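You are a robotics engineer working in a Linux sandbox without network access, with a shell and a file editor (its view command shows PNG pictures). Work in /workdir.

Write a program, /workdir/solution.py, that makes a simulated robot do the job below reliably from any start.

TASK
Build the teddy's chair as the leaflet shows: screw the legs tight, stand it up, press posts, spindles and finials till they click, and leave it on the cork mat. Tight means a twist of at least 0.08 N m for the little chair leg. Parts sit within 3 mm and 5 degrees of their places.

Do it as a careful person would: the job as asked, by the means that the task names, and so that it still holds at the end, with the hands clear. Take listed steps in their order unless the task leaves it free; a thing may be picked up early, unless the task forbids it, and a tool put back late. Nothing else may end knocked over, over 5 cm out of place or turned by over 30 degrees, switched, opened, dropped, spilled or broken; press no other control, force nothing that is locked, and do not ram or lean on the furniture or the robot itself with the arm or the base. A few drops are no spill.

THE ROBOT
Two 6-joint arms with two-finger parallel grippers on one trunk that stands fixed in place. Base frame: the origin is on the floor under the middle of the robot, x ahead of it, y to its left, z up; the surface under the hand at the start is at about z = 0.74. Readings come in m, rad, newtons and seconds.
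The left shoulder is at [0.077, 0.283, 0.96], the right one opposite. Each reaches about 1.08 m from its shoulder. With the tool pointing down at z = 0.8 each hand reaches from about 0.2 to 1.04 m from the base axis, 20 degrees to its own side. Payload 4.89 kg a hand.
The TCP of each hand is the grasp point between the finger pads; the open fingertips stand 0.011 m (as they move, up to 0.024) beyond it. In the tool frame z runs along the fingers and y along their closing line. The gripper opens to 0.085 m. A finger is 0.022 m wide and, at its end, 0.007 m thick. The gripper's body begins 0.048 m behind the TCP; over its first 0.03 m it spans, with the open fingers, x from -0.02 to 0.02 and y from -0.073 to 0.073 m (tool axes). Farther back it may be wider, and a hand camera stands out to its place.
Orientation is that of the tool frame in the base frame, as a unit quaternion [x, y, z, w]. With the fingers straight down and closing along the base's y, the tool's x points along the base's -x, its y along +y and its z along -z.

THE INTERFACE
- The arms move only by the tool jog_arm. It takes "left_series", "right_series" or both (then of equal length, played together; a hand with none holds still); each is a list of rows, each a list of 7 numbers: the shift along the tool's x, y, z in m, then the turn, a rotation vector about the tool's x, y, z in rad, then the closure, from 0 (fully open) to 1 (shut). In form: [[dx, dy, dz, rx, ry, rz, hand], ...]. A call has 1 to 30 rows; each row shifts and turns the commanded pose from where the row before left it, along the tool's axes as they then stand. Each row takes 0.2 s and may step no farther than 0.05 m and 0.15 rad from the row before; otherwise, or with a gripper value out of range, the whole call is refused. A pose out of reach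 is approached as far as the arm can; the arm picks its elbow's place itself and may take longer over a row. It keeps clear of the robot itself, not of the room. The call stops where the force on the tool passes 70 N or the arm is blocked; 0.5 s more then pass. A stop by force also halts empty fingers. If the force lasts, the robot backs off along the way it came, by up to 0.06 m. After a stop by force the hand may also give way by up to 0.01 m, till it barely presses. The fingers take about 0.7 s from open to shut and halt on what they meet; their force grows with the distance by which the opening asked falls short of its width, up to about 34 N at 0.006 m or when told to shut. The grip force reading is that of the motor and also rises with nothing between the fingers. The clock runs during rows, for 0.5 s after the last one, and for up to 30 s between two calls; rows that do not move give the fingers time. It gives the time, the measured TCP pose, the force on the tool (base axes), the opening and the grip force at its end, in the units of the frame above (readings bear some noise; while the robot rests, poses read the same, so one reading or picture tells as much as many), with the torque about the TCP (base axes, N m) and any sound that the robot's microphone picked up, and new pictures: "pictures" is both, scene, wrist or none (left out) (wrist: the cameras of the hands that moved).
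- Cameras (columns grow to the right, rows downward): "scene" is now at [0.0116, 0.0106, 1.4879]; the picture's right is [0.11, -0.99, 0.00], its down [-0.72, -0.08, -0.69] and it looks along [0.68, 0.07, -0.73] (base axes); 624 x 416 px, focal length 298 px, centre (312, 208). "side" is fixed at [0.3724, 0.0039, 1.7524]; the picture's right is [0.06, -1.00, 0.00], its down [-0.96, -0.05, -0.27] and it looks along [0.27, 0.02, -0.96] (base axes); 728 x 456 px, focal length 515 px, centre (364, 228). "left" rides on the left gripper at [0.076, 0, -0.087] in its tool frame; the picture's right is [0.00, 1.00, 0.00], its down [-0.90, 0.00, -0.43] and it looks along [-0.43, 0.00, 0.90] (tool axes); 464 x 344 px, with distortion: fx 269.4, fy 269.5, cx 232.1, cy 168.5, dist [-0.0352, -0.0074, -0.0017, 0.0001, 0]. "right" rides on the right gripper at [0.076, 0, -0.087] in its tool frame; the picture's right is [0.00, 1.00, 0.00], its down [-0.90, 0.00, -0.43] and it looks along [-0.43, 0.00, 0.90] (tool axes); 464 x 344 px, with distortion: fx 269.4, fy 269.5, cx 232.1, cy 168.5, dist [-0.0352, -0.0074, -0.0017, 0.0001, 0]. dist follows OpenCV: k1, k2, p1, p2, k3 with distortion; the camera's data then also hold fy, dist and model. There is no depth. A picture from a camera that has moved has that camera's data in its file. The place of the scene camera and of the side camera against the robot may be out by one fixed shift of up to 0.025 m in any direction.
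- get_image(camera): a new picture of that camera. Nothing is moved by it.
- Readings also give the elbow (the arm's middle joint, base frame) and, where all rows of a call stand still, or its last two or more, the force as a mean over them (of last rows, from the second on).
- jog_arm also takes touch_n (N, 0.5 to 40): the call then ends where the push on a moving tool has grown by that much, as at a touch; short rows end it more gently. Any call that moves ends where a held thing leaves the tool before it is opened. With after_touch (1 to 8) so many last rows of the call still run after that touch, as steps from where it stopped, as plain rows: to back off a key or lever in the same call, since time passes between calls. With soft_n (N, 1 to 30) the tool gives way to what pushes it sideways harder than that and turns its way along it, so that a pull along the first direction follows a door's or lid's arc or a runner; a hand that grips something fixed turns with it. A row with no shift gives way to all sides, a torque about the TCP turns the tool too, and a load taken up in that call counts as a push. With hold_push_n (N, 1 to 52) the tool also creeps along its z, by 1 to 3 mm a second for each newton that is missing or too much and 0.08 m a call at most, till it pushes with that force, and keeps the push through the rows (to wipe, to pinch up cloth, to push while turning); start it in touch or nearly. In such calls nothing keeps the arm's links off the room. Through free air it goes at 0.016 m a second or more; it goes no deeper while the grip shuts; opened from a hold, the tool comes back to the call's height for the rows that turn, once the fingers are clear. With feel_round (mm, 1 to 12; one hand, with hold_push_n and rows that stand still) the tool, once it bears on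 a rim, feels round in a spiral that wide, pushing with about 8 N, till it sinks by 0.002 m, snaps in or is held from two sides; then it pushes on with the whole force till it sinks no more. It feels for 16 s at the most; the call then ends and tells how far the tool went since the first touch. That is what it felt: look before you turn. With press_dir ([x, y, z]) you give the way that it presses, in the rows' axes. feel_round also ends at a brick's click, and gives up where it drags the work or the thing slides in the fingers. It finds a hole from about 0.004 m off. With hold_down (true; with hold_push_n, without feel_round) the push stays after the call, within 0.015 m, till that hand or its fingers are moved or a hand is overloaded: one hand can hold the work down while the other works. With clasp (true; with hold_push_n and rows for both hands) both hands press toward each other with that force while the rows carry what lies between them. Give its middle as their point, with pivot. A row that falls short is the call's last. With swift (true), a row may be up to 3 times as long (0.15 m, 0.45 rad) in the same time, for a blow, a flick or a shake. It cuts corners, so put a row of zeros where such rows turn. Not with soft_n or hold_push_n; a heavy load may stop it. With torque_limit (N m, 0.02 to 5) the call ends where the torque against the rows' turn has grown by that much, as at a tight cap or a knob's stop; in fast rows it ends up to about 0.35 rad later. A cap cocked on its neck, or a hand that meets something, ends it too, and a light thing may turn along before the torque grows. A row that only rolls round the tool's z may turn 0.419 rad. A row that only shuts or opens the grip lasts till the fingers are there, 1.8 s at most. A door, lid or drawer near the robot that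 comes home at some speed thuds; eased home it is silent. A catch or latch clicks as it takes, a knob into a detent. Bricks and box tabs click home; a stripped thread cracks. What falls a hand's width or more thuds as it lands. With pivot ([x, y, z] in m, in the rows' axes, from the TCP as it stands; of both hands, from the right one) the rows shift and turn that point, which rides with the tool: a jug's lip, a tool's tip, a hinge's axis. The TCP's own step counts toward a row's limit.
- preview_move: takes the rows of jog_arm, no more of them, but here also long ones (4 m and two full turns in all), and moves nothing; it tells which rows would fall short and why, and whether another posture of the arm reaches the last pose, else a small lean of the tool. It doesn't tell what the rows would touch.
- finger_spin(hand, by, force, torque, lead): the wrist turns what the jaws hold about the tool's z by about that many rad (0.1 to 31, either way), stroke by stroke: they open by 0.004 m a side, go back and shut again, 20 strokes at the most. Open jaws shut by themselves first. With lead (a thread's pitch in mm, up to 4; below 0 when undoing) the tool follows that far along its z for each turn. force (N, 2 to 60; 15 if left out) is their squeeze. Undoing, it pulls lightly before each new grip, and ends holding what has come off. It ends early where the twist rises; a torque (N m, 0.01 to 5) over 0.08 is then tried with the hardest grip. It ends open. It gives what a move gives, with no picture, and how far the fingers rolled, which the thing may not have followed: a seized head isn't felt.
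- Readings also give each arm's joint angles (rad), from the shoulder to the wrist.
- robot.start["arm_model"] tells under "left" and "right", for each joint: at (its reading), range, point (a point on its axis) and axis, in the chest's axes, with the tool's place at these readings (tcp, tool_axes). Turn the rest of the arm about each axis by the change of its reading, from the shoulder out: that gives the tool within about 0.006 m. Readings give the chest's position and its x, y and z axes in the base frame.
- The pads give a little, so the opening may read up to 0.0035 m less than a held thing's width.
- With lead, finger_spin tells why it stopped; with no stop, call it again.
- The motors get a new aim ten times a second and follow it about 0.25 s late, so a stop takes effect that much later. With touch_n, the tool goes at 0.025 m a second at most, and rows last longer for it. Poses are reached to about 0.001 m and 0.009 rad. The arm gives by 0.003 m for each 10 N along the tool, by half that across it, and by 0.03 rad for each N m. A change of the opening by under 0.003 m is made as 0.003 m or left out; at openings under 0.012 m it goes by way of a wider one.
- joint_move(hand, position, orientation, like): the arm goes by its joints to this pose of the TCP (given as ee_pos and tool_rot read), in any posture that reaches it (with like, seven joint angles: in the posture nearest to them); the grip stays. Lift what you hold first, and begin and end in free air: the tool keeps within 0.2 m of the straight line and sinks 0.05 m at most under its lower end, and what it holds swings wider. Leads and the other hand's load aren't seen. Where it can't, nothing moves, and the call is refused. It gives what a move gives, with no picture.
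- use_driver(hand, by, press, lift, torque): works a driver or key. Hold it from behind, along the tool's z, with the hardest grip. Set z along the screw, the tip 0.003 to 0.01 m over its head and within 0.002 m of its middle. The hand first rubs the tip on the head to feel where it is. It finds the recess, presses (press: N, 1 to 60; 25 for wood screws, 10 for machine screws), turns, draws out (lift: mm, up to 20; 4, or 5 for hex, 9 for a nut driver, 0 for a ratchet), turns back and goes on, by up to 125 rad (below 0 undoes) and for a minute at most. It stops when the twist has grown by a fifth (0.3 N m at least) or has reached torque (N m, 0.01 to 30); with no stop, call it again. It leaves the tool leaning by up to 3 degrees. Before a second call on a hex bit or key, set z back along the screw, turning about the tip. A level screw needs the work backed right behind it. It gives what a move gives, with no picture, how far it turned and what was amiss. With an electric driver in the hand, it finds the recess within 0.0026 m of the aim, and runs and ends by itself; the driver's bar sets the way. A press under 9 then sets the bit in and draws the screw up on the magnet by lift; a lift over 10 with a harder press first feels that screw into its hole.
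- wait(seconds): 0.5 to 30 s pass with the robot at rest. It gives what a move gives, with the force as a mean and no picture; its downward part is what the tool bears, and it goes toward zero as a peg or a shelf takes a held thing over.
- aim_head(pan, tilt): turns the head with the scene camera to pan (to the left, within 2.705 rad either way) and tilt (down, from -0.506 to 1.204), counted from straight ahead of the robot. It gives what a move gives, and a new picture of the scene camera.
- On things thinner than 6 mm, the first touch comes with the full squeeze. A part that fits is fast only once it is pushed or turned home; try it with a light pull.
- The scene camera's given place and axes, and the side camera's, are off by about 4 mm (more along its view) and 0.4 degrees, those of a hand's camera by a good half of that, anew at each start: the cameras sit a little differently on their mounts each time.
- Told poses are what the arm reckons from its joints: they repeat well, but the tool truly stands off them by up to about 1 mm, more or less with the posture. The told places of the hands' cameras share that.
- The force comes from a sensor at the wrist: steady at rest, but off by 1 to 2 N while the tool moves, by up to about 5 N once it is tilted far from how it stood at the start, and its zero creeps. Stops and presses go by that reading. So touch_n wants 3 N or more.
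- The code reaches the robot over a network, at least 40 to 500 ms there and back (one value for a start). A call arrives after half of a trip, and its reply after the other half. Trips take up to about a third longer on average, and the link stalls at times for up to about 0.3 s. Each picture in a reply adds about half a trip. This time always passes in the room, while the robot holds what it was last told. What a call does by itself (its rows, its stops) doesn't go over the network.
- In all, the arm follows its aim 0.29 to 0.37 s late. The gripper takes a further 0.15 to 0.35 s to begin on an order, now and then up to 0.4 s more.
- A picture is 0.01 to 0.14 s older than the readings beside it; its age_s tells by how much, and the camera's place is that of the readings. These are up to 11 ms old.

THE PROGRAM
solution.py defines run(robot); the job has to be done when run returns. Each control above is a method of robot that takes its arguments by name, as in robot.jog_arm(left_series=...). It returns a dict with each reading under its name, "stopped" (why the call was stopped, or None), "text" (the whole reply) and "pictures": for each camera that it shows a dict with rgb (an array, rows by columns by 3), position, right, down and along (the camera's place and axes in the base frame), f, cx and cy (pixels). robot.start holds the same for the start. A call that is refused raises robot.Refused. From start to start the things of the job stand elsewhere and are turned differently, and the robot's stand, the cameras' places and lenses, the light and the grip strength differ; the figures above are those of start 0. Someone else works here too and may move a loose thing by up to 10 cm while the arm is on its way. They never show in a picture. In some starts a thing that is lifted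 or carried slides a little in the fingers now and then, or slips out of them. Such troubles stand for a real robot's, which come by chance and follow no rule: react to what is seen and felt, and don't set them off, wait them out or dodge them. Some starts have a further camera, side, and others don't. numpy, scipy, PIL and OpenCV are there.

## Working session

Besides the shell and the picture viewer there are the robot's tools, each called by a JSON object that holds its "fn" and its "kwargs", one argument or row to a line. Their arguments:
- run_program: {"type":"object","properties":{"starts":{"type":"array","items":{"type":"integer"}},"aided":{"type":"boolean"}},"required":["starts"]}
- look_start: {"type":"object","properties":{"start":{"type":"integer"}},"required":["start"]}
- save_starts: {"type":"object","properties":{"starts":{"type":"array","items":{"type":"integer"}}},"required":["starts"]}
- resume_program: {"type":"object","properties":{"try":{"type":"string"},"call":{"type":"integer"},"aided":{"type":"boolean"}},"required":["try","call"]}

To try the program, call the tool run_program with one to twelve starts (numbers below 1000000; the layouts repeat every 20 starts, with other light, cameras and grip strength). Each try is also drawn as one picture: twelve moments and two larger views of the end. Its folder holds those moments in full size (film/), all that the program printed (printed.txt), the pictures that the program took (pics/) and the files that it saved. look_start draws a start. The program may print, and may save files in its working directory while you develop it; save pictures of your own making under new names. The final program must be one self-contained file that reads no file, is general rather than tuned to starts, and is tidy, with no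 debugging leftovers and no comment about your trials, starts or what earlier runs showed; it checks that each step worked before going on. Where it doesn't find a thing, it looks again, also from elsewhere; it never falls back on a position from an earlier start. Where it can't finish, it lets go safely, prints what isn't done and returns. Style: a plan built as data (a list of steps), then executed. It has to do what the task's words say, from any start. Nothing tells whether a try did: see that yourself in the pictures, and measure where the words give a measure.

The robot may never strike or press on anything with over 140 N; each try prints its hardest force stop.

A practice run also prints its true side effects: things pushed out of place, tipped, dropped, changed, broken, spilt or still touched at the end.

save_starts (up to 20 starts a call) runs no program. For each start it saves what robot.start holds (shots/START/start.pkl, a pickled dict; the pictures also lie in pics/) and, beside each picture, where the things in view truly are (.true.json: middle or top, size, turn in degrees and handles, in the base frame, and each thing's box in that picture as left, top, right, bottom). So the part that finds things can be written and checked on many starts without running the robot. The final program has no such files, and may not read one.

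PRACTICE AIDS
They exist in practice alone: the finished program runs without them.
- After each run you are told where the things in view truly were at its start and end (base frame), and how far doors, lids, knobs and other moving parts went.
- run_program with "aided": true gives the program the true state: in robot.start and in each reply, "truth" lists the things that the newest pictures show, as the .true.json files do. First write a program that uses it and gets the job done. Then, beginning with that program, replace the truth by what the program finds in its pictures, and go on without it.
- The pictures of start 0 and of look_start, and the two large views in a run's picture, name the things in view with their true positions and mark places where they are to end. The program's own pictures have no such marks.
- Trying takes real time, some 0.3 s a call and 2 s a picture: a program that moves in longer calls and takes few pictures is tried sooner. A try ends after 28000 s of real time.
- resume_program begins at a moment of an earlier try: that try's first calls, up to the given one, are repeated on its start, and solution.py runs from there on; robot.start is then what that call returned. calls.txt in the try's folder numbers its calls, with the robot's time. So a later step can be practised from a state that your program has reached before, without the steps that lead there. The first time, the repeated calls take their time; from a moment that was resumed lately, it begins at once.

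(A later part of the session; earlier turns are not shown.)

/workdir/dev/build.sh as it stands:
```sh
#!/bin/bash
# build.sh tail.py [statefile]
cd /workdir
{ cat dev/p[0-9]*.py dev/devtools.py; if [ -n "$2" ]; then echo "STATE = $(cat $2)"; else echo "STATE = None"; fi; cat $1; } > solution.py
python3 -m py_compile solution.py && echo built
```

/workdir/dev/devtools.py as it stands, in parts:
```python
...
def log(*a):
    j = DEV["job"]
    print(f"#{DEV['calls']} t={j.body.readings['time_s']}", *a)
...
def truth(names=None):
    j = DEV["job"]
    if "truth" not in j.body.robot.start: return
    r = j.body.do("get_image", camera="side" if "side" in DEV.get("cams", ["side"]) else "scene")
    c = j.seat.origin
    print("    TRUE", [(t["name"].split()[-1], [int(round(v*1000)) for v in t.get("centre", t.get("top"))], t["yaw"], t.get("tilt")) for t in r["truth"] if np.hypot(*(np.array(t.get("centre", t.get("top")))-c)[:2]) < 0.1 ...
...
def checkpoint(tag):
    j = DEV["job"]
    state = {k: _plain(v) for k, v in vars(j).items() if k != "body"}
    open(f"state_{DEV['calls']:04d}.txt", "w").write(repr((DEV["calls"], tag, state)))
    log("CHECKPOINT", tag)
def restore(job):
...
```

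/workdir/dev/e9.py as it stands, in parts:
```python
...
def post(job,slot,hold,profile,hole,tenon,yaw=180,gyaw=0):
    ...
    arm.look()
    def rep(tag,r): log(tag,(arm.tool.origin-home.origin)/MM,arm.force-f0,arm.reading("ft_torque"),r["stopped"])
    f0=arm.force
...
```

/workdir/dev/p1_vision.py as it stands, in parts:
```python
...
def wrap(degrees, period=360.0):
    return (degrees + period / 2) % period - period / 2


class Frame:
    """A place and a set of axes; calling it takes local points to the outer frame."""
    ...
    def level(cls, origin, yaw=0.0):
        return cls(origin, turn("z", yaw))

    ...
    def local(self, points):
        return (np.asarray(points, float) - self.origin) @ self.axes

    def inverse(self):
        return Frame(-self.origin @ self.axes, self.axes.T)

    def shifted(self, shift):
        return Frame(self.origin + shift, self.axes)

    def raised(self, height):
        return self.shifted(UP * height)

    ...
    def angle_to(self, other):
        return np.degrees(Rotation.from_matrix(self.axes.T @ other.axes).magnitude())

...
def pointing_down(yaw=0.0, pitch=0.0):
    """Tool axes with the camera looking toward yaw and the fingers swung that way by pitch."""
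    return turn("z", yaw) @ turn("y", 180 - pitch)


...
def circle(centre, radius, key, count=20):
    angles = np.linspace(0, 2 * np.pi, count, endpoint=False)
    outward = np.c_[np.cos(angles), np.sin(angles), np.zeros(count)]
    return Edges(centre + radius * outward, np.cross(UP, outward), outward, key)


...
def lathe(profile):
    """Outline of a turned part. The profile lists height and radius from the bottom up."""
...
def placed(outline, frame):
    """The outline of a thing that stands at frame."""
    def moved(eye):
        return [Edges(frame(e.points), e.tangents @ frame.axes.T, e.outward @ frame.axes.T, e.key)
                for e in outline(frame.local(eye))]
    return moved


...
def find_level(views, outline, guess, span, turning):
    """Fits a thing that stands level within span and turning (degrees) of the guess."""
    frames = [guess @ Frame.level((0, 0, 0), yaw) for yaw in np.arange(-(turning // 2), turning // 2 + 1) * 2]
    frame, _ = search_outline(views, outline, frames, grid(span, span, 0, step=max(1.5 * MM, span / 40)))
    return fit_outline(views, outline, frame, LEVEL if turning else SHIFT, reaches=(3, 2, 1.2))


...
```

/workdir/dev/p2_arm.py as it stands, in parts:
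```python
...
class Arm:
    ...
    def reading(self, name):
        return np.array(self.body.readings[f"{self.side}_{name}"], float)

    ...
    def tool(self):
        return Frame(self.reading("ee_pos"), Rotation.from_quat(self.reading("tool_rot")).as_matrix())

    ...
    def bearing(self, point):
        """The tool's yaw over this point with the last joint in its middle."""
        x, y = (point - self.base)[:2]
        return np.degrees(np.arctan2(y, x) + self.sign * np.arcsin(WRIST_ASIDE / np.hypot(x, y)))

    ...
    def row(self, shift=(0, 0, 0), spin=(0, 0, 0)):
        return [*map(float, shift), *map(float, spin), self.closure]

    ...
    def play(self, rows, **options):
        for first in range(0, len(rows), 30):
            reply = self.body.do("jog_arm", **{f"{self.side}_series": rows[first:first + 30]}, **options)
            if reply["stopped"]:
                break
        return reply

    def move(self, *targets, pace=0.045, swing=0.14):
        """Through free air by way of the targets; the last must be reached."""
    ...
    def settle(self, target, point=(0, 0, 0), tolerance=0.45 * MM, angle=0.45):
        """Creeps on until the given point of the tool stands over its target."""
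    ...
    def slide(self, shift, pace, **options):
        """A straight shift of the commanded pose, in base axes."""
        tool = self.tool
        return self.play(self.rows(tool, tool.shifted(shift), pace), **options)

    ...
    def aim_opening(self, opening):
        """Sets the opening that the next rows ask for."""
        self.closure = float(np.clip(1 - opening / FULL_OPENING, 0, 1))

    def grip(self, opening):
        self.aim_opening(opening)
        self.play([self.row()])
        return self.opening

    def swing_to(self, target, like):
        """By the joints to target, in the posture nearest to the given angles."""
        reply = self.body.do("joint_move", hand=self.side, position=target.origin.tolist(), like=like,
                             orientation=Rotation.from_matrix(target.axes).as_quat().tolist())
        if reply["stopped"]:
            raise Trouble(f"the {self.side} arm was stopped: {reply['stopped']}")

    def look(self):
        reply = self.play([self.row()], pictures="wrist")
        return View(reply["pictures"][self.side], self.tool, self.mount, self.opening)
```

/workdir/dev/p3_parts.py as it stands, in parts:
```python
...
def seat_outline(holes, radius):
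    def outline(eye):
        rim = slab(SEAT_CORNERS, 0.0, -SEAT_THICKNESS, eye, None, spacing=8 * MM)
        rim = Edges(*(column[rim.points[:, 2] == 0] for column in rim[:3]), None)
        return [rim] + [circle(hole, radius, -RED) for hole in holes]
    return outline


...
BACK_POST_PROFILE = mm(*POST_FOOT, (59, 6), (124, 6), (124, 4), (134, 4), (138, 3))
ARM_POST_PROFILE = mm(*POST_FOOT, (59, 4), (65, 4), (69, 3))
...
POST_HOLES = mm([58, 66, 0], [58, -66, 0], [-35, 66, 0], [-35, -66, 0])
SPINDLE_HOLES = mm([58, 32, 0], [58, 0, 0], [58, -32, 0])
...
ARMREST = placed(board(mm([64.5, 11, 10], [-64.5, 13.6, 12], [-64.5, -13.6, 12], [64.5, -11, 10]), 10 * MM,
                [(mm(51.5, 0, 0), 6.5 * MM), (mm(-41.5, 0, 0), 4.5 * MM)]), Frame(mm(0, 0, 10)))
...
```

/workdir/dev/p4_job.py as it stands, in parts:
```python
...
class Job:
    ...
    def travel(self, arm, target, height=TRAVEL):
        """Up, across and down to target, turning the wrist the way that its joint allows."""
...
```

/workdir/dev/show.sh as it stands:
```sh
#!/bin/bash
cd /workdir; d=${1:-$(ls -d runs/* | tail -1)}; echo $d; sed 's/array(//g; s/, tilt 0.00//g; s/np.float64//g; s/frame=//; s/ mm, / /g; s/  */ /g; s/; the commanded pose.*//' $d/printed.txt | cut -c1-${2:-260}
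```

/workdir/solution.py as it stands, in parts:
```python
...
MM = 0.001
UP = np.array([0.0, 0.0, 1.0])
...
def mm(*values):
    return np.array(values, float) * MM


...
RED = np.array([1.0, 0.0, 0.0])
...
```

View /workdir/start0/pics/000_side.png

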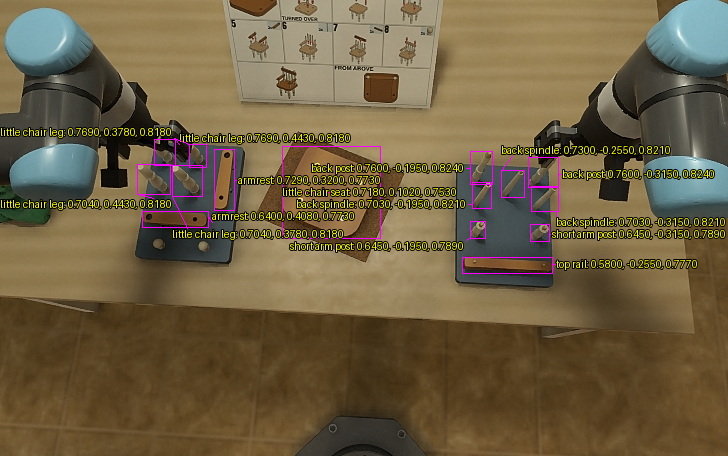

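```bash
cd /workdir && ls runs/013_start0 runs/013_start0/film | head -80; tail -5 runs/013_start0/calls.txt; head -3 runs/013_start0/calls.txt; cat dev/off.py dev/views.py; nproc; free -g; bash dev/show.sh runs/013_start0 | tail -50
```

```text
runs/013_start0:
calls.txt
film
film.png
pics
printed.txt
solution.py
state_0374.txt
state_0423.txt
state_0469.txt
state_0520.txt
trace.txt
v0330.pkl
v0336.pkl
v0339.pkl
v0343.pkl
v0352.pkl
v0355.pkl
v0359.pkl
v0374.pkl
v0378.pkl
v0387.pkl
v0390.pkl
v0392.pkl
v0401.pkl
v0404.pkl
v0408.pkl
v0423.pkl
v0427.pkl
v0433.pkl
v0436.pkl
v0438.pkl
v0447.pkl
v0450.pkl
v0454.pkl
v0469.pkl
v0473.pkl
v0479.pkl
v0482.pkl
v0489.pkl
v0498.pkl
v0501.pkl
v0505.pkl
v0520.pkl

runs/013_start0/film:
00_486s.png
01_513s.png
02_544s.png
03_573s.png
04_604s.png
05_637s.png
06_637s.png
07_671s.png
08_708s.png
09_747s.png
10_787s.png
11_819s.png
516 814.4 s jog_arm
517 816.2 s jog_arm
518 816.3 s get_image
519 818.0 s jog_arm
520 818.9 s jog_arm
1 2.5 s jog_arm
2 5.4 s jog_arm
3 6.2 s jog_arm
# offline helpers
import sys,glob,pickle,time
sys.path.insert(0,'/workdir/dev')
exec(''.join(open(f).read() for f in sorted(glob.glob('/workdir/dev/p[0-9]*.py'))))
from vis import sheet, load, load0
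np.set_printoptions(precision=2, suppress=True, linewidth=220)
def log(*a): print(*a)
MOUNT0={'left':Frame(CAMERA_PLACE+mm(-0.08,-0.63,0.09),CAMERA_AXES@Rotation.from_rotvec(np.radians([.22,.11,.24])).as_matrix()),
        'right':Frame(CAMERA_PLACE+mm(.32,-.57,-1.5),CAMERA_AXES@Rotation.from_rotvec(np.radians([.14,.26,-.02])).as_matrix())}
def V(run,n,mount0=False):
    d=pickle.load(open(glob.glob(f'/workdir/runs/{run}*/v{int(n):04d}.pkl')[0],'rb'))
    v=View(d['picture'],Frame(*d['tool']),MOUNT0[d['side']] if mount0 else Frame(*d['mount']),d['opening']); v.side=d['side']; v.n=n
    return v
def V0(f):
    p=load0('/workdir/runs/'+f); return View(p)
def draw(view,items,sc=3,box=None,flip=None):
    im=cv2.resize(np.clip(view.rgb[...,::-1],0,255).astype(np.uint8),None,fx=sc,fy=sc,interpolation=cv2.INTER_CUBIC)
    allp=[]
    for outline,frame,*col in items:
        for e in outline(frame.local(view.camera.origin)):
            P=frame(e.points); px=(view.project(P)+0.5)*sc-0.5; allp.append(px)
            for q,s in zip(px,view.shows(P)):
                cv2.circle(im,(int(q[0]*16),int(q[1]*16)),14,(col[0] if col else (0,255,0)) if s else (0,0,255),-1,cv2.LINE_AA,4)
    if box=='auto':
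        a=np.concatenate(allp); lo=np.maximum(a.min(0)-40,0).astype(int); hi=(a.max(0)+40).astype(int); im=im[lo[1]:hi[1],lo[0]:hi[0]]
    if flip or (flip is None and view.tool is not None): im=im[::-1,::-1]
    return np.ascontiguousarray(im)

def ortho(v,f,xr,yr,res=0.3,z=0):
    x,y=np.meshgrid(np.arange(*xr,res),np.arange(yr[1],yr[0],-res)); P=f(np.stack([x,y,0*x+z],-1)*MM)
    im=np.clip(v.colours(P)[...,::-1],0,255).astype(np.uint8).copy(); ov=im.copy()
    for g in range(int(np.ceil(xr[0]/10))*10,xr[1],10): u=int((g-xr[0])/res); cv2.line(ov,(u,0),(u,im.shape[0]),(255,255,0)); cv2.putText(im,str(g),(u-8,10),0,.3,(255,255,255))
    for g in range(int(np.ceil(yr[0]/10))*10,yr[1],10): u=int((yr[1]-g)/res); cv2.line(ov,(0,u),(im.shape[1],u),(255,255,0)); cv2.putText(im,str(g),(0,u+3),0,.3,(255,255,255))
    return cv2.addWeighted(im,.85,ov,.15,0)
import sys,pickle,glob,cv2,numpy as np
# views.py out scale cols run n1 n2 ...
out,sc,cols,run=sys.argv[1],float(sys.argv[2]),int(sys.argv[3]),sys.argv[4]
sys.path.insert(0,'dev'); from vis import sheet
ims=[]
for n in sys.argv[5:]:
    d=pickle.load(open(glob.glob(f'runs/{run}*/v{int(n):04d}.pkl')[0],'rb'))
    im=cv2.resize(np.ascontiguousarray(d['picture']['rgb'][::-1,::-1,::-1]),None,fx=sc,fy=sc,interpolation=cv2.INTER_CUBIC)
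    cv2.putText(im,f"{n} {d['side']} w={d['opening']}",(5,im.shape[0]-8),0,0.5,(0,255,255),1); ims.append(im)
sheet(out,ims,cols)
2
               total        used        free      shared  buff/cache   available
Mem:               3           0           3           0           0           3
Swap:              0           0           0
#436 t=691.0 seat 0.5588235294117647 [0.56 0. 0. 0. 1. 0. 0. 1. ] [4.13 2.28 0. ] 0.0165
#439 t=696.4 touch [-0.09 -0.02 1.9 ] [ 0. -0.1 1.2] [-0.11 0.04 0.04] stopped in row 15 (right hand): the force on the tool changed by as much as was asked
#440 t=698.4 push4 [-0.09 -0.02 1.8 ] [ 0. -0.3 3.9] [-0.1 0.05 0.04] None
#441 t=700.3 push8 [0.11 0.08 1.7 ] [ 0. -0.4 7.1] [-0.09 0.06 0.03] None
#442 t=702.2 push12 [0.11 0.28 1.6 ] [-0.4 -0.7 10.8] [-0.09 0.07 0.03] None
#443 t=704.1 TEXT heard: snap
#443 t=704.1 push16 [0.21 0.58 0.5 ] [-0.8 -0.6 15.7] [-0.2 0.17 0.03] None
#444 t=706.0 push20 [0.21 0.48 0.5 ] [-0.6 -0.3 19.1] [-0.16 0.18 0.02] None
#445 t=707.9 push24 [0.21 0.88 0.4 ] [ 0.6 0.2 24.2] [-0.07 0.19 0.03] None
#446 t=709.8 push28 [0.21 0.58 0.4 ] [ 0. 0.6 27.8] [-0.11 0.21 0.02] None
 TRUE [('mat', [723, 103, 744], -110.0, None), ('seat', [672, 70, 878], 72.0, 0), ('leg', [647, 128, 811], -112.0, 0), ('leg', [617, 37, 811], -108.0, 0), ('leg', [727, 102, 811], -124.0, 0), ('post', [637, 151, 951], -108.0, 0), ('post', [597, 25, 951], -108.
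 TRUE [('seat', [672, 69, 878], 72.0, 0), ('leg', [647, 128, 811], -112.0, 0), ('leg', [617, 37, 811], -109.0, 0), ('post', [637, 150, 951], -108.0, 0), ('post', [596, 25, 951], -108.0, 0), ('post', [726, 121, 916], 163.0, 0), ('mat', [723, 103, 742], -110.0, 
#457 t=722.8 toptouch [ 0.1 0.16 24.9 ] [ 0.3 -0.3 0.6] [-0.09 0.03 0.03] stopped in row 12 (right hand): the force on the tool changed by as much as was asked
#458 t=724.6 top10 [ 0.3 0.26 24.5 ] [ 0.2 -0.7 9.3] [-0.08 0.07 0.03] None
#459 t=726.5 top15 [ 0.5 0.56 24.4 ] [-0.4 -0.4 14.2] [-0.09 0.05 0.02] None
#460 t=728.4 top20 [ 0.3 0.16 24.4 ] [ 1. 0.7 19.7] [-0.1 0.05 0.03] None
#461 t=730.3 top25 [ 0.2 0.16 24.3 ] [ 0.7 0.6 24.4] [-0.14 0.05 0.01] None
#462 t=732.2 top30 [ 0.3 0.36 24.2 ] [ 0.5 1.1 29.5] [-0.17 0.03 0.01] None
#463 t=734.1 top35 [ 0.7 1.26 23.8 ] [ 0.7 1.3 34.8] [-0.14 0.06 0.01] None
#464 t=736.0 top40 [ 0.7 1.56 23.7 ] [ 0.9 1.8 39.8] [-0.18 0.06 0.01] None
#465 t=737.9 top46 [ 0.9 1.36 23.6 ] [ 0.3 2.2 45.3] [-0.08 0.07 -0.01] None
#466 t=739.8 top52 [ 1.1 1.66 23.7 ] [ 0.3 2.6 51.8] [-0.1 0.04 -0.01] None
 TRUE [('seat', [673, 70, 879], 72.0, 1), ('leg', [648, 128, 811], -112.0, 1), ('leg', [617, 37, 812], -109.0, 1), ('post', [639, 152, 950], -108.0, 1), ('post', [597, 27, 953], -108.0, 1), ('post', [727, 122, 916], 163.0, 1), ('mat', [723, 102, 742], -110.0, 
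#469 t=742.5 CHECKPOINT p3
#473 t=750.0 part 0.8222222222222222 [0.64 0.06 0. ]
#478 t=755.9 grip 0.0165
#482 t=763.8 seat 0.5392156862745098 [0.56 0.05 0. 0.85 0. 1. 0. 0. ] [ 0.12 -0.8 0. ] 0.0165
#490 t=773.7 touch [-0.1 -0.11 1.8 ] [0.2 0.3 1. ] [-0.18 0.03 0.03] stopped in row 15 (right hand): the force on the tool changed by as much as was asked
#491 t=775.6 push4 [ 0. -0.11 1.7 ] [ 0.1 -0.2 4.8] [-0.14 0.07 0.02] None
#492 t=777.5 push8 [0.3 0.19 1.6 ] [-0.3 -0.5 8.5] [-0.15 0.07 0.03] None
#493 t=779.3 push12 [0.2 0.19 1.6 ] [ 0.4 -0.4 10.3] [-0.17 0.04 0.02] None
#494 t=781.2 push16 [0.3 0.39 1.4 ] [-0.3 -1. 15.9] [-0.18 0.05 0.02] None
#495 t=783.1 TEXT heard: snap
#495 t=783.1 push20 [0.6 0.19 0.5 ] [-2.4 -2. 19.9] [-0.21 0.2 0.03] None
#496 t=785.0 push24 [0.7 0.29 0.4 ] [-0.6 -1.7 23.4] [-0.2 0.25 0.04] None
#497 t=786.9 push28 [ 1.2 0.69 -0.2 ] [-1.8 -2.3 27.1] [-0.17 0.18 0.04] None
 TRUE [('seat', [673, 69, 878], 72.0, 0), ('leg', [647, 128, 811], -112.0, 0), ('leg', [618, 36, 811], -108.0, 0), ('leg', [698, 11, 811], -109.0, 0), ('post', [638, 150, 951], -107.0, 0), ('post', [597, 24, 951], -108.0, 0), ('post', [726, 121, 916], 163.0, 0
 TRUE [('seat', [673, 69, 878], 72.0, 0), ('leg', [647, 128, 811], -112.0, 0), ('leg', [618, 36, 811], -108.0, 0), ('leg', [698, 11, 811], -109.0, 0), ('post', [637, 150, 951], -107.0, 0), ('post', [597, 24, 951], -108.0, 0), ('post', [726, 121, 916], 163.0, 0
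#508 t=799.3 toptouch [-0.11 0.35 24.9 ] [ 0.1 -0.7 0.6] [-0.1 0.05 0.03] stopped in row 12 (right hand): the force on the tool changed by as much as was asked
#509 t=801.1 top10 [-0.01 0.35 24.7 ] [-0.5 -1. 10.2] [-0.13 0.04 0.04] None
#510 t=803.0 top15 [ 0.19 0.35 24.6 ] [-1. -1.6 15.5] [-0.12 0.03 0.05] None
#511 t=804.9 top20 [-0.01 0.45 24.5 ] [ 0.3 -1.4 19.4] [-0.13 0.01 0.04] None
#512 t=806.8 top25 [ 0.19 0.55 24.4 ] [-0.5 -2. 25. ] [-0.13 0. 0.05] None
#513 t=808.7 top30 [ 0.29 0.85 24.4 ] [-1. -1.6 30.5] [-0.15 -0.03 0.06] None
#514 t=810.6 top35 [ 0.69 0.65 24.3 ] [-2.4 -1.2 36. ] [-0.14 -0.04 0.05] None
#515 t=812.5 top40 [ 1.19 0.65 24.1 ] [-1.9 -1.8 39.8] [-0.19 -0.04 0.06] None
#516 t=814.4 top46 [ 1.19 0.25 23.9 ] [-1.3 -1.9 45.3] [-0.14 -0.04 0.06] None
#517 t=816.2 top52 [ 1.49 0.75 23.9 ] [-1.7 -2.6 52.8] [-0.2 -0.07 0.06] None
 TRUE [('seat', [674, 70, 878], 73.0, 0), ('leg', [648, 129, 811], -111.0, 0), ('leg', [620, 37, 811], -108.0, 0), ('leg', [700, 12, 811], -109.0, 0), ('post', [638, 150, 951], -107.0, 0), ('post', [599, 24, 950], -107.0, 0), ('post', [727, 122, 916], 164.0, 0
#520 t=818.9 CHECKPOINT p4
```

```bash
cd /workdir && cat > dev/e10.py <<'EOF'
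def chair_outline(posts=True):
    items=[top_outline]
    def outline(eye):
        out=seat_outline([],0)(eye)+[circle(h,3.5*MM,-RED) for h in SPINDLE_HOLES]
        for h,p in zip(POST_HOLES,(BACK_POST_PROFILE,BACK_POST_PROFILE,ARM_POST_PROFILE,ARM_POST_PROFILE)):
            out+=placed(lathe(p[3:]),Frame(h))(eye)
        return out
    return outline
def armrest(job,slot,side,flip):
    arm=job.left; tray=job.trays["left"]
    part=tray@slot
    yaw=part.yaw+(0 if flip else 180)
    log("roll at pick",wrap(yaw-arm.bearing(part.origin)))
    arm.aim_opening(48*MM)
    job.travel(arm,Frame(part(mm(0,0,110)),pointing_down(yaw)),1.1)
    fit=find_level([arm.look()],ARMREST,part,10*MM,6)
    log("part",fit.share,fit.shares,part.local(fit.frame.origin)/MM,wrap(fit.frame.yaw-part.yaw))
    part=fit.frame; yaw=part.yaw+(0 if flip else 180)
    grasp=Frame(part(mm(0,0,19)),pointing_down(yaw))
    arm.move(grasp,pace=0.03); arm.settle(grasp)
    log("grip",arm.grip(0),arm.force)
    held=arm.tool.inverse()@part
    arm.slide(UP*24*MM,6*MM)
    log("lifted",arm.force)
    fit=find_level([arm.look()],ARMREST,arm.tool@held,3*MM,4)
    new=arm.tool.inverse()@fit.frame
    log("held",fit.share,fit.shares,held.origin/MM,new.origin/MM,held.angle_to(new))
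    held=new
    def home(): return job.seat@Frame(mm(6.5,66*side,59))@held.inverse()
    log("roll at place",wrap(home().yaw-arm.bearing(home().origin)))
    job.travel(arm,home().raised(100*MM),1.1)
    v=arm.look()
    fit=find_level([v],chair_outline(),job.seat,8*MM,4)
    log("seat",fit.share,fit.shares,fit.frame,job.seat); job.seat=fit.frame
    fit=find_level([v],ARMREST,arm.tool@held,3*MM,4)
    new=arm.tool.inverse()@fit.frame
    log("held",fit.share,fit.shares,held.origin/MM,new.origin/MM,held.angle_to(new))
    truth()
    big=held(mm(51.5,0,0))
    arm.move(home().raised(85*MM)); arm.settle(home().raised(85*MM),big)
    arm.look()
    def rep(tag,r): log(tag,(arm.tool(big)-home()(big))/MM,wrap(arm.tool.yaw-home().yaw),arm.force-f0,arm.reading("ft_torque")-t0,r["stopped"])
    f0=arm.force; t0=arm.reading("ft_torque")
    r=arm.slide(-UP*35*MM,2*MM,touch_n=3); rep("touch",r)
    arm.look()
    if r["stopped"]:
        r=arm.play([arm.row()]*6,hold_push_n=6,feel_round=3); rep("feel",r); log(r["text"][:600])
        arm.look()
    r=arm.slide(-UP*(arm.tool.origin[2]-home().origin[2]+3*MM),3*MM,touch_n=3); rep("touch2",r)
    arm.look()
    for n in (4,8,12):
        r=arm.play([arm.row()]*6,hold_push_n=n); rep(f"push{n}",r)
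    arm.slide(UP*3*MM,1.5*MM); rep("unload",r)
    arm.grip(45*MM); arm.look(); truth()
    arm.slide(UP*100*MM,25*MM); arm.look(); truth()
def run(robot):
    job=Job(robot); restore(job)
    job.seat=Frame.level(mm(674.1,69.9,887),162.9)
    job.right.slide(UP*30*MM,10*MM); job.travel(job.right,Frame([0.5,-0.5,1.1],pointing_down()),1.1)
    armrest(job,Frame.level(mm(-45,20,8),90),1,False); checkpoint("a1")
    armrest(job,Frame.level(mm(45,-68,8),0),-1,False); checkpoint("a2")
EOF
bash dev/build.sh dev/e10.py runs/013_start0/state_0520.txt; cat runs/013_start0/state_0520.txt | cut -c1-1500
```

```text
built
(520, 'p4', {'left': ('ARM', {'side': 'left', 'sign': 1, 'closure': 0.47058823529411775, 'mount': ('F', [0.07578292168613819, -0.0008319529772920273, -0.08695126689596615], [[-0.00026636941179926013, -0.904421610631003, -0.4266437658878408], [0.9999941040845325, -0.0017015511858165587, 0.002982703427275948], [-0.0034235776434992232, -0.42664045593130495, 0.9044167314788283]]), 'base': ('A', [0.06, 0.42, 0.96])}), 'right': ('ARM', {'side': 'right', 'sign': -1, 'closure': 1.0, 'mount': ('F', [0.07657322509582923, -0.0007558873833632867, -0.08853445861147609], [[-0.0006014608635664845, -0.9031142217635076, -0.4294039641099321], [0.9999804914282313, -0.0032129118133780795, 0.005356674400473844], [-0.0062173259014246165, -0.42939236522186963, 0.9030985357356107]]), 'base': ('A', [0.06, -0.42, 0.96])}), 'trays': {'left': ('F', [0.6843249307735139, 0.38817246142914663, 0.76], [[0.9999994829361375, -0.0010169205761017298, 0.0], [0.0010169205761017298, 0.9999994829361374, 0.0], [0.0, 0.0, 0.9999999999999999]]), 'right': ('F', [0.6697874745005031, -0.25546277095039965, 0.76], [[0.9999990085117039, 0.0014081816676628765, 0.0], [-0.0014081816676628765, 0.9999990085117041, 0.0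], [0.0, 0.0, 0.9999999999999999]])}, 'mat': ('F', [0.704, 0.1, 0.744], [[0.9335804264972019, 0.3583679495453003, 0.0], [-0.3583679495453003, 0.9335804264972019, -0.0], [-0.0, 0.0, 1.0]]), 'seat': ('F', [0.6718558181217898, 0.06827431753083468, 0.8866], [[-0.950055472545363, -0.31208107774520305, 0.0], [0.31208107774
```

{"fn": "resume_program", "kwargs": {
  "try": "013_start0",
  "call": 520,
  "aided": true
}}

```text
start 0: the program crashed; ended at 886 s after 42 calls; force stops 0; side effects: none; picture: runs/014_start0/film.png
truly, at the start (base frame, m): cork mat top [0.718, 0.102, 0.744], turned -110.0 degrees; little chair seat middle [0.718, 0.102, 0.753], turned 70.0 degrees; armrest middle [0.729, 0.32, 0.773], turned -90.0 degrees; armrest middle [0.64, 0.408, 0.773], turned 0.0 degrees; top rail middle [0.58, -0.255, 0.777], turned -90.0 degrees; little chair leg middle [0.769, 0.443, 0.818], turned -90.0 degrees; little chair leg middle [0.769, 0.378, 0.818], turned -90.0 degrees; little chair leg middle [0.704, 0.443, 0.818], turned -90.0 degrees; little chair leg middle [0.704, 0.378, 0.818], turned -90.0 degrees; back post middle [0.76, -0.195, 0.824], turned -90.0 degrees; back post middle [0.76, -0.315, 0.824], turned -90.0 degrees; short arm post middle [0.645, -0.195, 0.789], turned -90.0 degrees; short arm post middle [0.645, -0.315, 0.789], turned -90.0 degrees; back spindle middle [0.703, -0.195, 0.821], turned -90.0 degrees; back spindle middle [0.73, -0.255, 0.821], turned -90.0 degrees; back spindle middle [0.703, -0.315, 0.821], turned -90.0 degrees
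truly, at the end (base frame, m): cork mat top [0.725, 0.104, 0.744], turned -110.0 degrees; little chair seat middle [0.675, 0.07, 0.878], turned 73.0 degrees; armrest middle [0.729, 0.32, 0.773], turned -90.0 degrees; armrest middle [0.649, 0.009, 0.999], turned 73.0 degrees; top rail middle [0.58, -0.255, 0.777], turned -90.0 degrees; little chair leg middle [0.649, 0.128, 0.811], turned -111.0 degrees; little chair leg middle [0.621, 0.036, 0.811], turned -108.0 degrees; little chair leg middle [0.729, 0.103, 0.811], turned -123.0 degrees; back post middle [0.639, 0.15, 0.951], turned -107.0 degrees; back post middle [0.6, 0.024, 0.951], turned -107.0 degrees; short arm post middle [0.728, 0.122, 0.916], turned 164.0 degrees; short arm post middle [0.689, -0.004, 0.916], turned -18.0 degrees; back spindle middle [0.703, -0.195, 0.821], turned -90.0 degrees; back spindle middle [0.73, -0.255, 0.821], turned -90.0 degrees; back spindle middle [0.703, -0.315, 0.821], turned -90.0 degrees; finial middle [0.586, 0.433, 0.772], turned -90.0 degrees
0.63, 0.3, -0.39]
right_ft_torque: [-0.06, 0.09, 0.02]
right_gripper_width: 0.0
right_grip_force: 25.6
right_joint ang
#538 t=852.9 touch2 [-2.16 -0.06 49.72] 0.04816267734349822 [0.3 0.  1.2] [ 0.01 -0.01  0.01] stopped in row 2 (left hand): the force on the tool changed by as much as was asked; the commanded pose now lies on the row's line, as far along as the tool got
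#540 t=855.7 push4 [-2.23 -0.02 49.85] 0.046524357143653106 [0.4 0.3 3.8] [ 0.01  0.01 -0.02] None
#541 t=857.6 push8 [-2.09 -0.12 49.64] 0.04602626629772999 [0.  0.2 6.1] [ 0.04  0.04 -0.01] None
#542 t=859.5 push12 [-1.76  0.17 49.34] 0.04556185760452536 [-0.6 -0.5 11.6] [0.01 0.09 0.03] None
#543 t=860.6 unload [-1.66 -0.03 49.54] 0.04556185760452536 [-0.6  1.   5.6] [-0.08  0.    0.01] None
    TRUE [('mat', [725, 104, 744], -110.0, None), ('seat', [675, 70, 878], 73.0, 0), ('armrest', [649, 9, 999], 73.0, 10), ('leg', [649, 128, 811], -111.0, 0), ('leg', [621, 36, 811], -108.0, 0), ('leg', [729, 103, 811], -123.0, 0), ('leg', [701, 11, 811], -109.0, 0), ('post', [639, 150, 951], -107.0, 0), ('post', [600, 24, 951], -107.0, 0), ('post', [728, 122, 916], 164.0, 0), ('post', [689, -4, 916], -18.0, 0)]
    TRUE [('mat', [725, 104, 744], -110.0, None), ('seat', [675, 70, 878], 73.0, 0), ('armrest', [649, 9, 999], 73.0, 10), ('leg', [649, 128, 811], -111.0, 0), ('leg', [621, 36, 811], -108.0, 0), ('leg', [729, 103, 811], -123.0, 0), ('leg', [701, 11, 811], -109.0, 0), ('post', [639, 150, 951], -107.0, 0), ('post', [600, 24, 951], -107.0, 0), ('post', [728, 122, 916], 164.0, 0), ('post', [689, -4, 916], -18.0, 0)]
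#549 t=866.1 CHECKPOINT a1
#549 t=866.1 roll at pick 177.72080467276754
#556 t=879.0 part 0.9916666666666667 [0.99 1.   1.   1.  ] [0.18 0.01 0.  ] -0.10151782234063944
Traceback (most recent call last):
  File "solution.py", line 951, in run
    armrest(job,Frame.level(mm(45,-68,8),0),-1,False); checkpoint("a2")
    ~~~~~~~^^^^^^^^^^^^^^^^^^^^^^^^^^^^^^^^^^^^^^^^^^
  File "solution.py", line 910, in armrest
    arm.move(grasp,pace=0.03); arm.settle(grasp)
    ~~~~~~~~^^^^^^^^^^^^^^^^^
  File "solution.py", line 505, in move
    raise Trouble(f"the {self.side} arm does not reach {start.origin.round(3)}")
<run_path>.Trouble: the left arm does not reach [0.73 0.32 0.79]
```

```bash
cd /workdir; bash dev/show.sh runs/014_start0 330 | head -40; ls runs/014_start0; python3 dev/views.py tmp/a.png 1.3 3 014 $(ls runs/014_start0/v*.pkl | sed 's/.*v0*//; s/.pkl//' | head -9)
```

```text
runs/014_start0
#522 t=824.2 roll at pick -101.42858806072576
#524 t=829.4 part 0.9666666666666667 [0.95 1. 1. 1. ] [0.23 0.02 0. ] 0.05587342459369893
#526 t=832.6 grip 0.0257 [-0.7 -0.3 0.5]
#527 t=834.2 lifted [-0.8 -0.5 -0.7]
#528 t=835.1 held 0.6808510638297872 [0.52 0.17 0.9 1. ] [-0.29 0.08 19.3 ] [-0.27 -0.11 19.3 ] 0.26623800134390146
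#528 t=835.1 roll at place 7.806277932575
#530 t=840.4 seat 0.6105527638190955 [0.41 1. 1. 1. 0.36 0.75 0. 0.85] [674. 70.5 887. ] yaw 162.67 [674.1 69.9 887. ] yaw 162.90
#530 t=840.4 held 0.6344086021505376 [0.53 0.67 0.5 1. ] [-0.27 -0.11 19.3 ] [-1.74 0.06 19.3 ] 0.21204091633048622
 TRUE [('mat', [725, 104, 744], -110.0, None), ('seat', [674, 70, 878], 72.0, 0), ('armrest', [651, 7, 1049], 73.0, 0), ('leg', [649, 129, 811], -112.0, 0), ('leg', [620, 37, 811], -108.0, 0), ('leg', [729, 103, 811], -124.0, 0), ('leg', [700, 12, 811], -109.0, 0), ('post', [639, 151, 951], -107.0, 0), ('post', [599, 25, 951], -
#534 t=845.6 touch [ 0.41 -0.35 65.91] 0.04390281761297388 [ 0.2 -0.2 -1.2] [ 0.04 0.02 -0.01] stopped in row 13 (left hand): the force on the tool changed by as much as was asked
#536 t=851.0 feel [-1.96 0.04 49.72] 0.04816267734349822 [0.1 0.3 1.3] [0.03 0.07 0.01] stopped in row 6 (left hand): it sank and bears again, or is held from two sides
#536 t=851.0 time_s: 851.0
left_ee_pos: [0.6468, 0.0095, 1.0125]
left_tool_rot: [0.149, 0.989, 0.002, -0.023]
left_force: [-1.1, 0.0, 2.1]
left_mean force: [-1.66, 0.13, 3.66]
left_ft_torque: [0.05, -0.1, 0.03]
left_gripper_width: 0.0251
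left_grip_force: 33.7
left_joint angles: [0.419, 0.564, 0.0, 1.159, 1.677, 1.564, 0.12]
left_elbow: [0.2651, 0.3209, 1.319]
right_ee_pos: [0.4978, -0.4985, 1.102]
right_tool_rot: [0.003, 1.0, -0.004, -0.002]
right_force: [0.7, 0.3, -0.6]
right_mean force: [0.63, 0.3, -0.39]
right_ft_torque: [-0.06, 0.09, 0.02]
right_gripper_width: 0.0
right_grip_force: 25.6
right_joint ang
#538 t=852.9 touch2 [-2.16 -0.06 49.72] 0.04816267734349822 [0.3 0. 1.2] [ 0.01 -0.01 0.01] stopped in row 2 (left hand): the force on the tool changed by as much as was asked
#540 t=855.7 push4 [-2.23 -0.02 49.85] 0.046524357143653106 [0.4 0.3 3.8] [ 0.01 0.01 -0.02] None
#541 t=857.6 push8 [-2.09 -0.12 49.64] 0.04602626629772999 [0. 0.2 6.1] [ 0.04 0.04 -0.01] None
#542 t=859.5 push12 [-1.76 0.17 49.34] 0.04556185760452536 [-0.6 -0.5 11.6] [0.01 0.09 0.03] None
#543 t=860.6 unload [-1.66 -0.03 49.54] 0.04556185760452536 [-0.6 1. 5.6] [-0.08 0. 0.01] None
 TRUE [('mat', [725, 104, 744], -110.0, None), ('seat', [675, 70, 878], 73.0, 0), ('armrest', [649, 9, 999], 73.0, 10), ('leg', [649, 128, 811], -111.0, 0), ('leg', [621, 36, 811], -108.0, 0), ('leg', [729, 103, 811], -123.0, 0), ('leg', [701, 11, 811], -109.0, 0), ('post', [639, 150, 951], -107.0, 0), ('post', [600, 24, 951], -
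 TRUE [('mat', [725, 104, 744], -110.0, None), ('seat', [675, 70, 878], 73.0, 0), ('armrest', [649, 9, 999], 73.0, 10), ('leg', [649, 128, 811], -111.0, 0), ('leg', [621, 36, 811], -108.0, 0), ('leg', [729, 103, 811], -123.0, 0), ('leg', [701, 11, 811], -109.0, 0), ('post', [639, 150, 951], -107.0, 0), ('post', [600, 24, 951], -
#549 t=866.1 CHECKPOINT a1
#549 t=866.1 roll at pick 177.72080467276754
#556 t=879.0 part 0.9916666666666667 [0.99 1. 1. 1. ] [0.18 0.01 0. ] -0.10151782234063944
calls.txt
film
film.png
pics
printed.txt
solution.py
state_0549.txt
trace.txt
v0524.pkl
v0528.pkl
v0530.pkl
v0533.pkl
v0535.pkl
v0537.pkl
v0539.pkl
v0545.pkl
v0548.pkl
v0556.pkl
```

View /workdir/tmp/a.png

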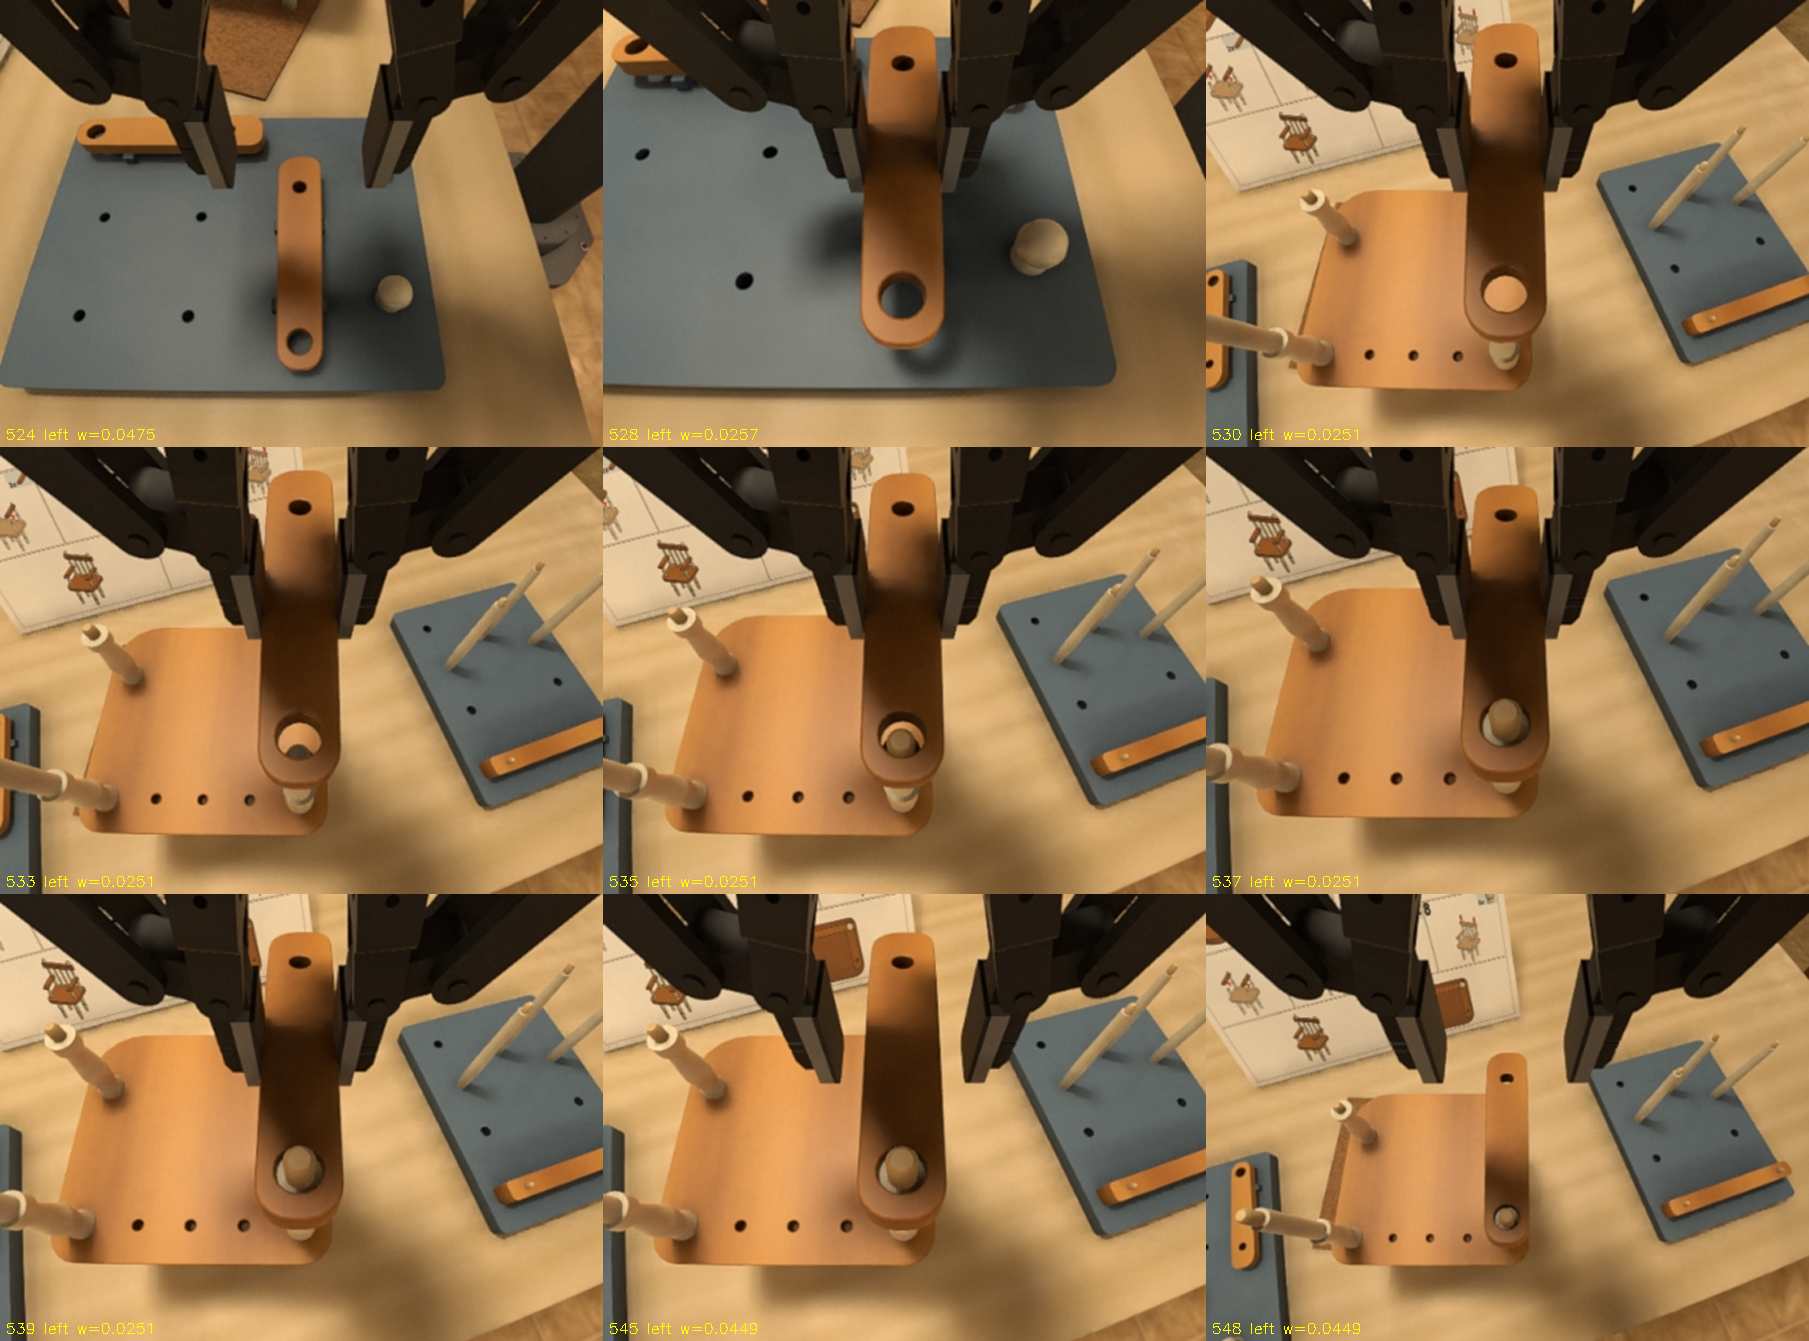

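```bash
cd /workdir && head -48 runs/013_start0/trace.txt; cat runs/014_start0/trace.txt
```

```text
#287 x 1 [-0.  -0.   0.1] [0. 0. 0. 0. 0. 0. 0.]
#288 x 2 [0. 0. 0.] [0. 0. 0. 0. 0. 0. 0.]
#289 x 3 [0. 0. 0.] [0. 0. 0. 0. 0. 0. 0.]
#290 x 4 [-0.  -0.   0.1] [0. 0. 0. 0. 0. 0. 0.]
#291 x 5 [0. 0. 0.] [0. 0. 0. 0. 0. 0. 0.]
#292 x 6 [ 1.  -0.1 -0.1] [ 0. -4.  0.  3.  0.  0. -1.]
#293 x 7 [ 1.  -0.1  0. ] [ 0. -4.  0.  3.  0.  0. -1.]
#294 x 6 [ 1.  -0.1 -0.1] [ 0. -4.  0.  3.  0.  0. -1.]
#295 x 5 [ 1.  -0.1  0. ] [ 0. -4.  0.  3.  0.  0. -1.]
#296 x 4 [ 0.1  0.  -0.2] [0. 0. 0. 0. 0. 0. 0.]
#297 x 3 [ 0.1  0.  -0.2] [0. 0. 0. 0. 0. 0. 0.]
#298 x 2 [ 0.1  0.  -0.2] [0. 0. 0. 0. 0. 0. 0.]
#299 x 1 [ 0.1  0.  -0.2] [0. 0. 0. 0. 0. 0. 0.]
#300 x 0 [ 0.1  0.  -0.1] [0. 0. 0. 0. 0. 0. 0.]
#301 y 1 [0. 0. 0.] [0. 0. 0. 0. 0. 0. 0.]
#302 y 2 [ 0.   0.  -0.1] [0. 0. 0. 0. 0. 0. 0.]
#303 y 3 [-1.1  1.   0.1] [ 0.  1.  0. -2.  0.  0. -1.]
#304 y 4 [-1.  1.  0.] [ 0.  1.  0. -2.  0.  0. -1.]
#305 y 5 [-1.   1.   0.1] [ 0.  1.  0. -2.  0.  0. -1.]
#306 y 6 [-1.  1.  0.] [ 0.  1.  0. -2.  0.  0. -1.]
#307 y 7 [-1.   1.   0.1] [ 0.  1.  0. -2.  0.  0. -1.]
#308 y 6 [-1.  1.  0.] [ 0.  1.  0. -2.  0.  0. -1.]
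#309 y 5 [-1.   1.   0.1] [ 0.  1.  0. -2.  0.  0. -1.]
#310 y 4 [-1.   1.   0.1] [ 0.  1.  0. -2.  0.  0. -1.]
#311 y 3 [-1.  1.  0.] [ 0.  1.  0. -2.  0.  0. -1.]
#312 y 2 [-1.   1.   0.1] [ 0.  1.  0. -2.  0.  0. -1.]
#313 y 1 [-1.  1.  0.] [ 0.  1.  0. -2.  0.  0. -1.]
#314 y 0 [-0.1 -0.2  0.1] [0. 0. 0. 0. 0. 0. 0.]
#315 roll 1 [-0.1  0.1  0.1] [0. 0. 0. 0. 0. 0. 0.]
#316 roll 2 [-0.1  0.1  0. ] [0. 0. 0. 0. 0. 0. 0.]
#317 roll 3 [-0.1  0.1  0. ] [0. 0. 0. 0. 0. 0. 0.]
#318 roll 4 [0.  0.1 0. ] [ -1.  -6.   0.   7.  11.  -3. -10.]
#319 roll 5 [0.  0.1 0. ] [ -1.  -6.   0.   7.  11.  -3. -10.]
#320 roll 6 [-0.   0.1  0.1] [ -1.  -6.   0.   7.  11.  -3. -10.]
#321 roll 7 [-0.   0.1  0.1] [ -1.  -6.   0.   7.  11.  -3. -10.]
#322 roll 6 [0.  0.1 0. ] [ -1.  -6.   0.   7.  11.  -3. -10.]
#323 roll 5 [0.  0.1 0. ] [ -1.  -6.   0.   7.  11.  -3. -10.]
#324 roll 4 [0.  0.1 0. ] [ -1.  -6.   0.   7.  11.  -3. -10.]
#325 roll 3 [0.  0.1 0. ] [ -1.  -6.   0.   7.  11.  -3. -10.]
#326 roll 2 [0.  0.1 0. ] [ -1.  -6.   0.   7.  11.  -3. -10.]
#327 roll 1 [-0.   0.1  0.1] [0. 0. 0. 0. 0. 0. 0.]
#328 roll 0 [-0.1  0.1  0. ] [0. 0. 0. 0. 0. 0. 0.]
#331 settle [-0.63 -0.69  0.5 ] [-0.   -0.   -0.38]
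#332 settle [-0.33 -0.59  0.5 ] [ 0.11 -0.   -0.38]
#333 settle [ 0.27  0.41 -0.5 ] [ 0.11 -0.   -0.38]
#334 settle [ 0.37  0.21 -0.4 ] [ 0.11 -0.   -0.38]
#340 settle [-1.37 -1.51  0.2 ] [ 0.5   0.27 -0.08]
#341 settle [-0.14  0.75  0.2 ] [ 0.05  0.34 -0.08]
#525 settle [-0.02 -0.35 -0.2 ] [-0.    0.16 -0.11]
#532 settle [-0.21  0.15  0.19] [-0.19  0.1   0.04]
```

```bash
cd /workdir && cat > dev/e11.py <<'EOF'
def run(robot):
    job=Job(robot); restore(job)
    arm=job.left
    arm.move(Frame([0.62,0.3,1.08],pointing_down(-17)))
    t0=arm.tool; log(t0)
    def show(tag,c): print(tag,np.round(c,2),arm.tool.origin/MM,t0.local(arm.tool.origin)/MM,np.degrees(Rotation.from_matrix(t0.axes.T@arm.tool.axes).as_rotvec()))
    c=0
    for sg in [1]*12+[-1]*12:
        arm.play([arm.row(mm(.2*sg,0,0)),arm.row(),arm.row()]); c+=.2*sg; show("x",c)
    for sg in [1]*10+[-1]*10:
        arm.play([arm.row(mm(0,0,-5)),arm.row(mm(.2*sg,0,0)),arm.row(mm(0,0,5)),arm.row()]); c+=.2*sg; show("xjump",c)
    for sg in [1]*8+[-1]*8:
        arm.play([arm.row(mm(0,.2*sg,0)),arm.row(),arm.row()],touch_n=5); c+=.2*sg; show("ytouch",c)
    for sg in [1]*8+[-1]*8:
        arm.play([arm.row(mm(0,.2*sg,0)),arm.row(),arm.row()],soft_n=5); c+=.2*sg; show("ysoft",c)
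    for sg in [1]*8+[-1]*8:
        arm.play([arm.row(mm(0,0,-3)),arm.row(spin=(0,0,np.radians(.15*sg))),arm.row(mm(0,0,3)),arm.row()]); c+=.15*sg; show("rolljump",c)
    for k in range(8):
        p=t0.shifted(mm(.2*k,0,0))
        arm.swing_to(p,arm.reading("joint angles").tolist()); show("joint",p.origin/MM)
EOF
bash dev/build.sh dev/e11.py runs/013_start0/state_0520.txt
```

```text
built
```

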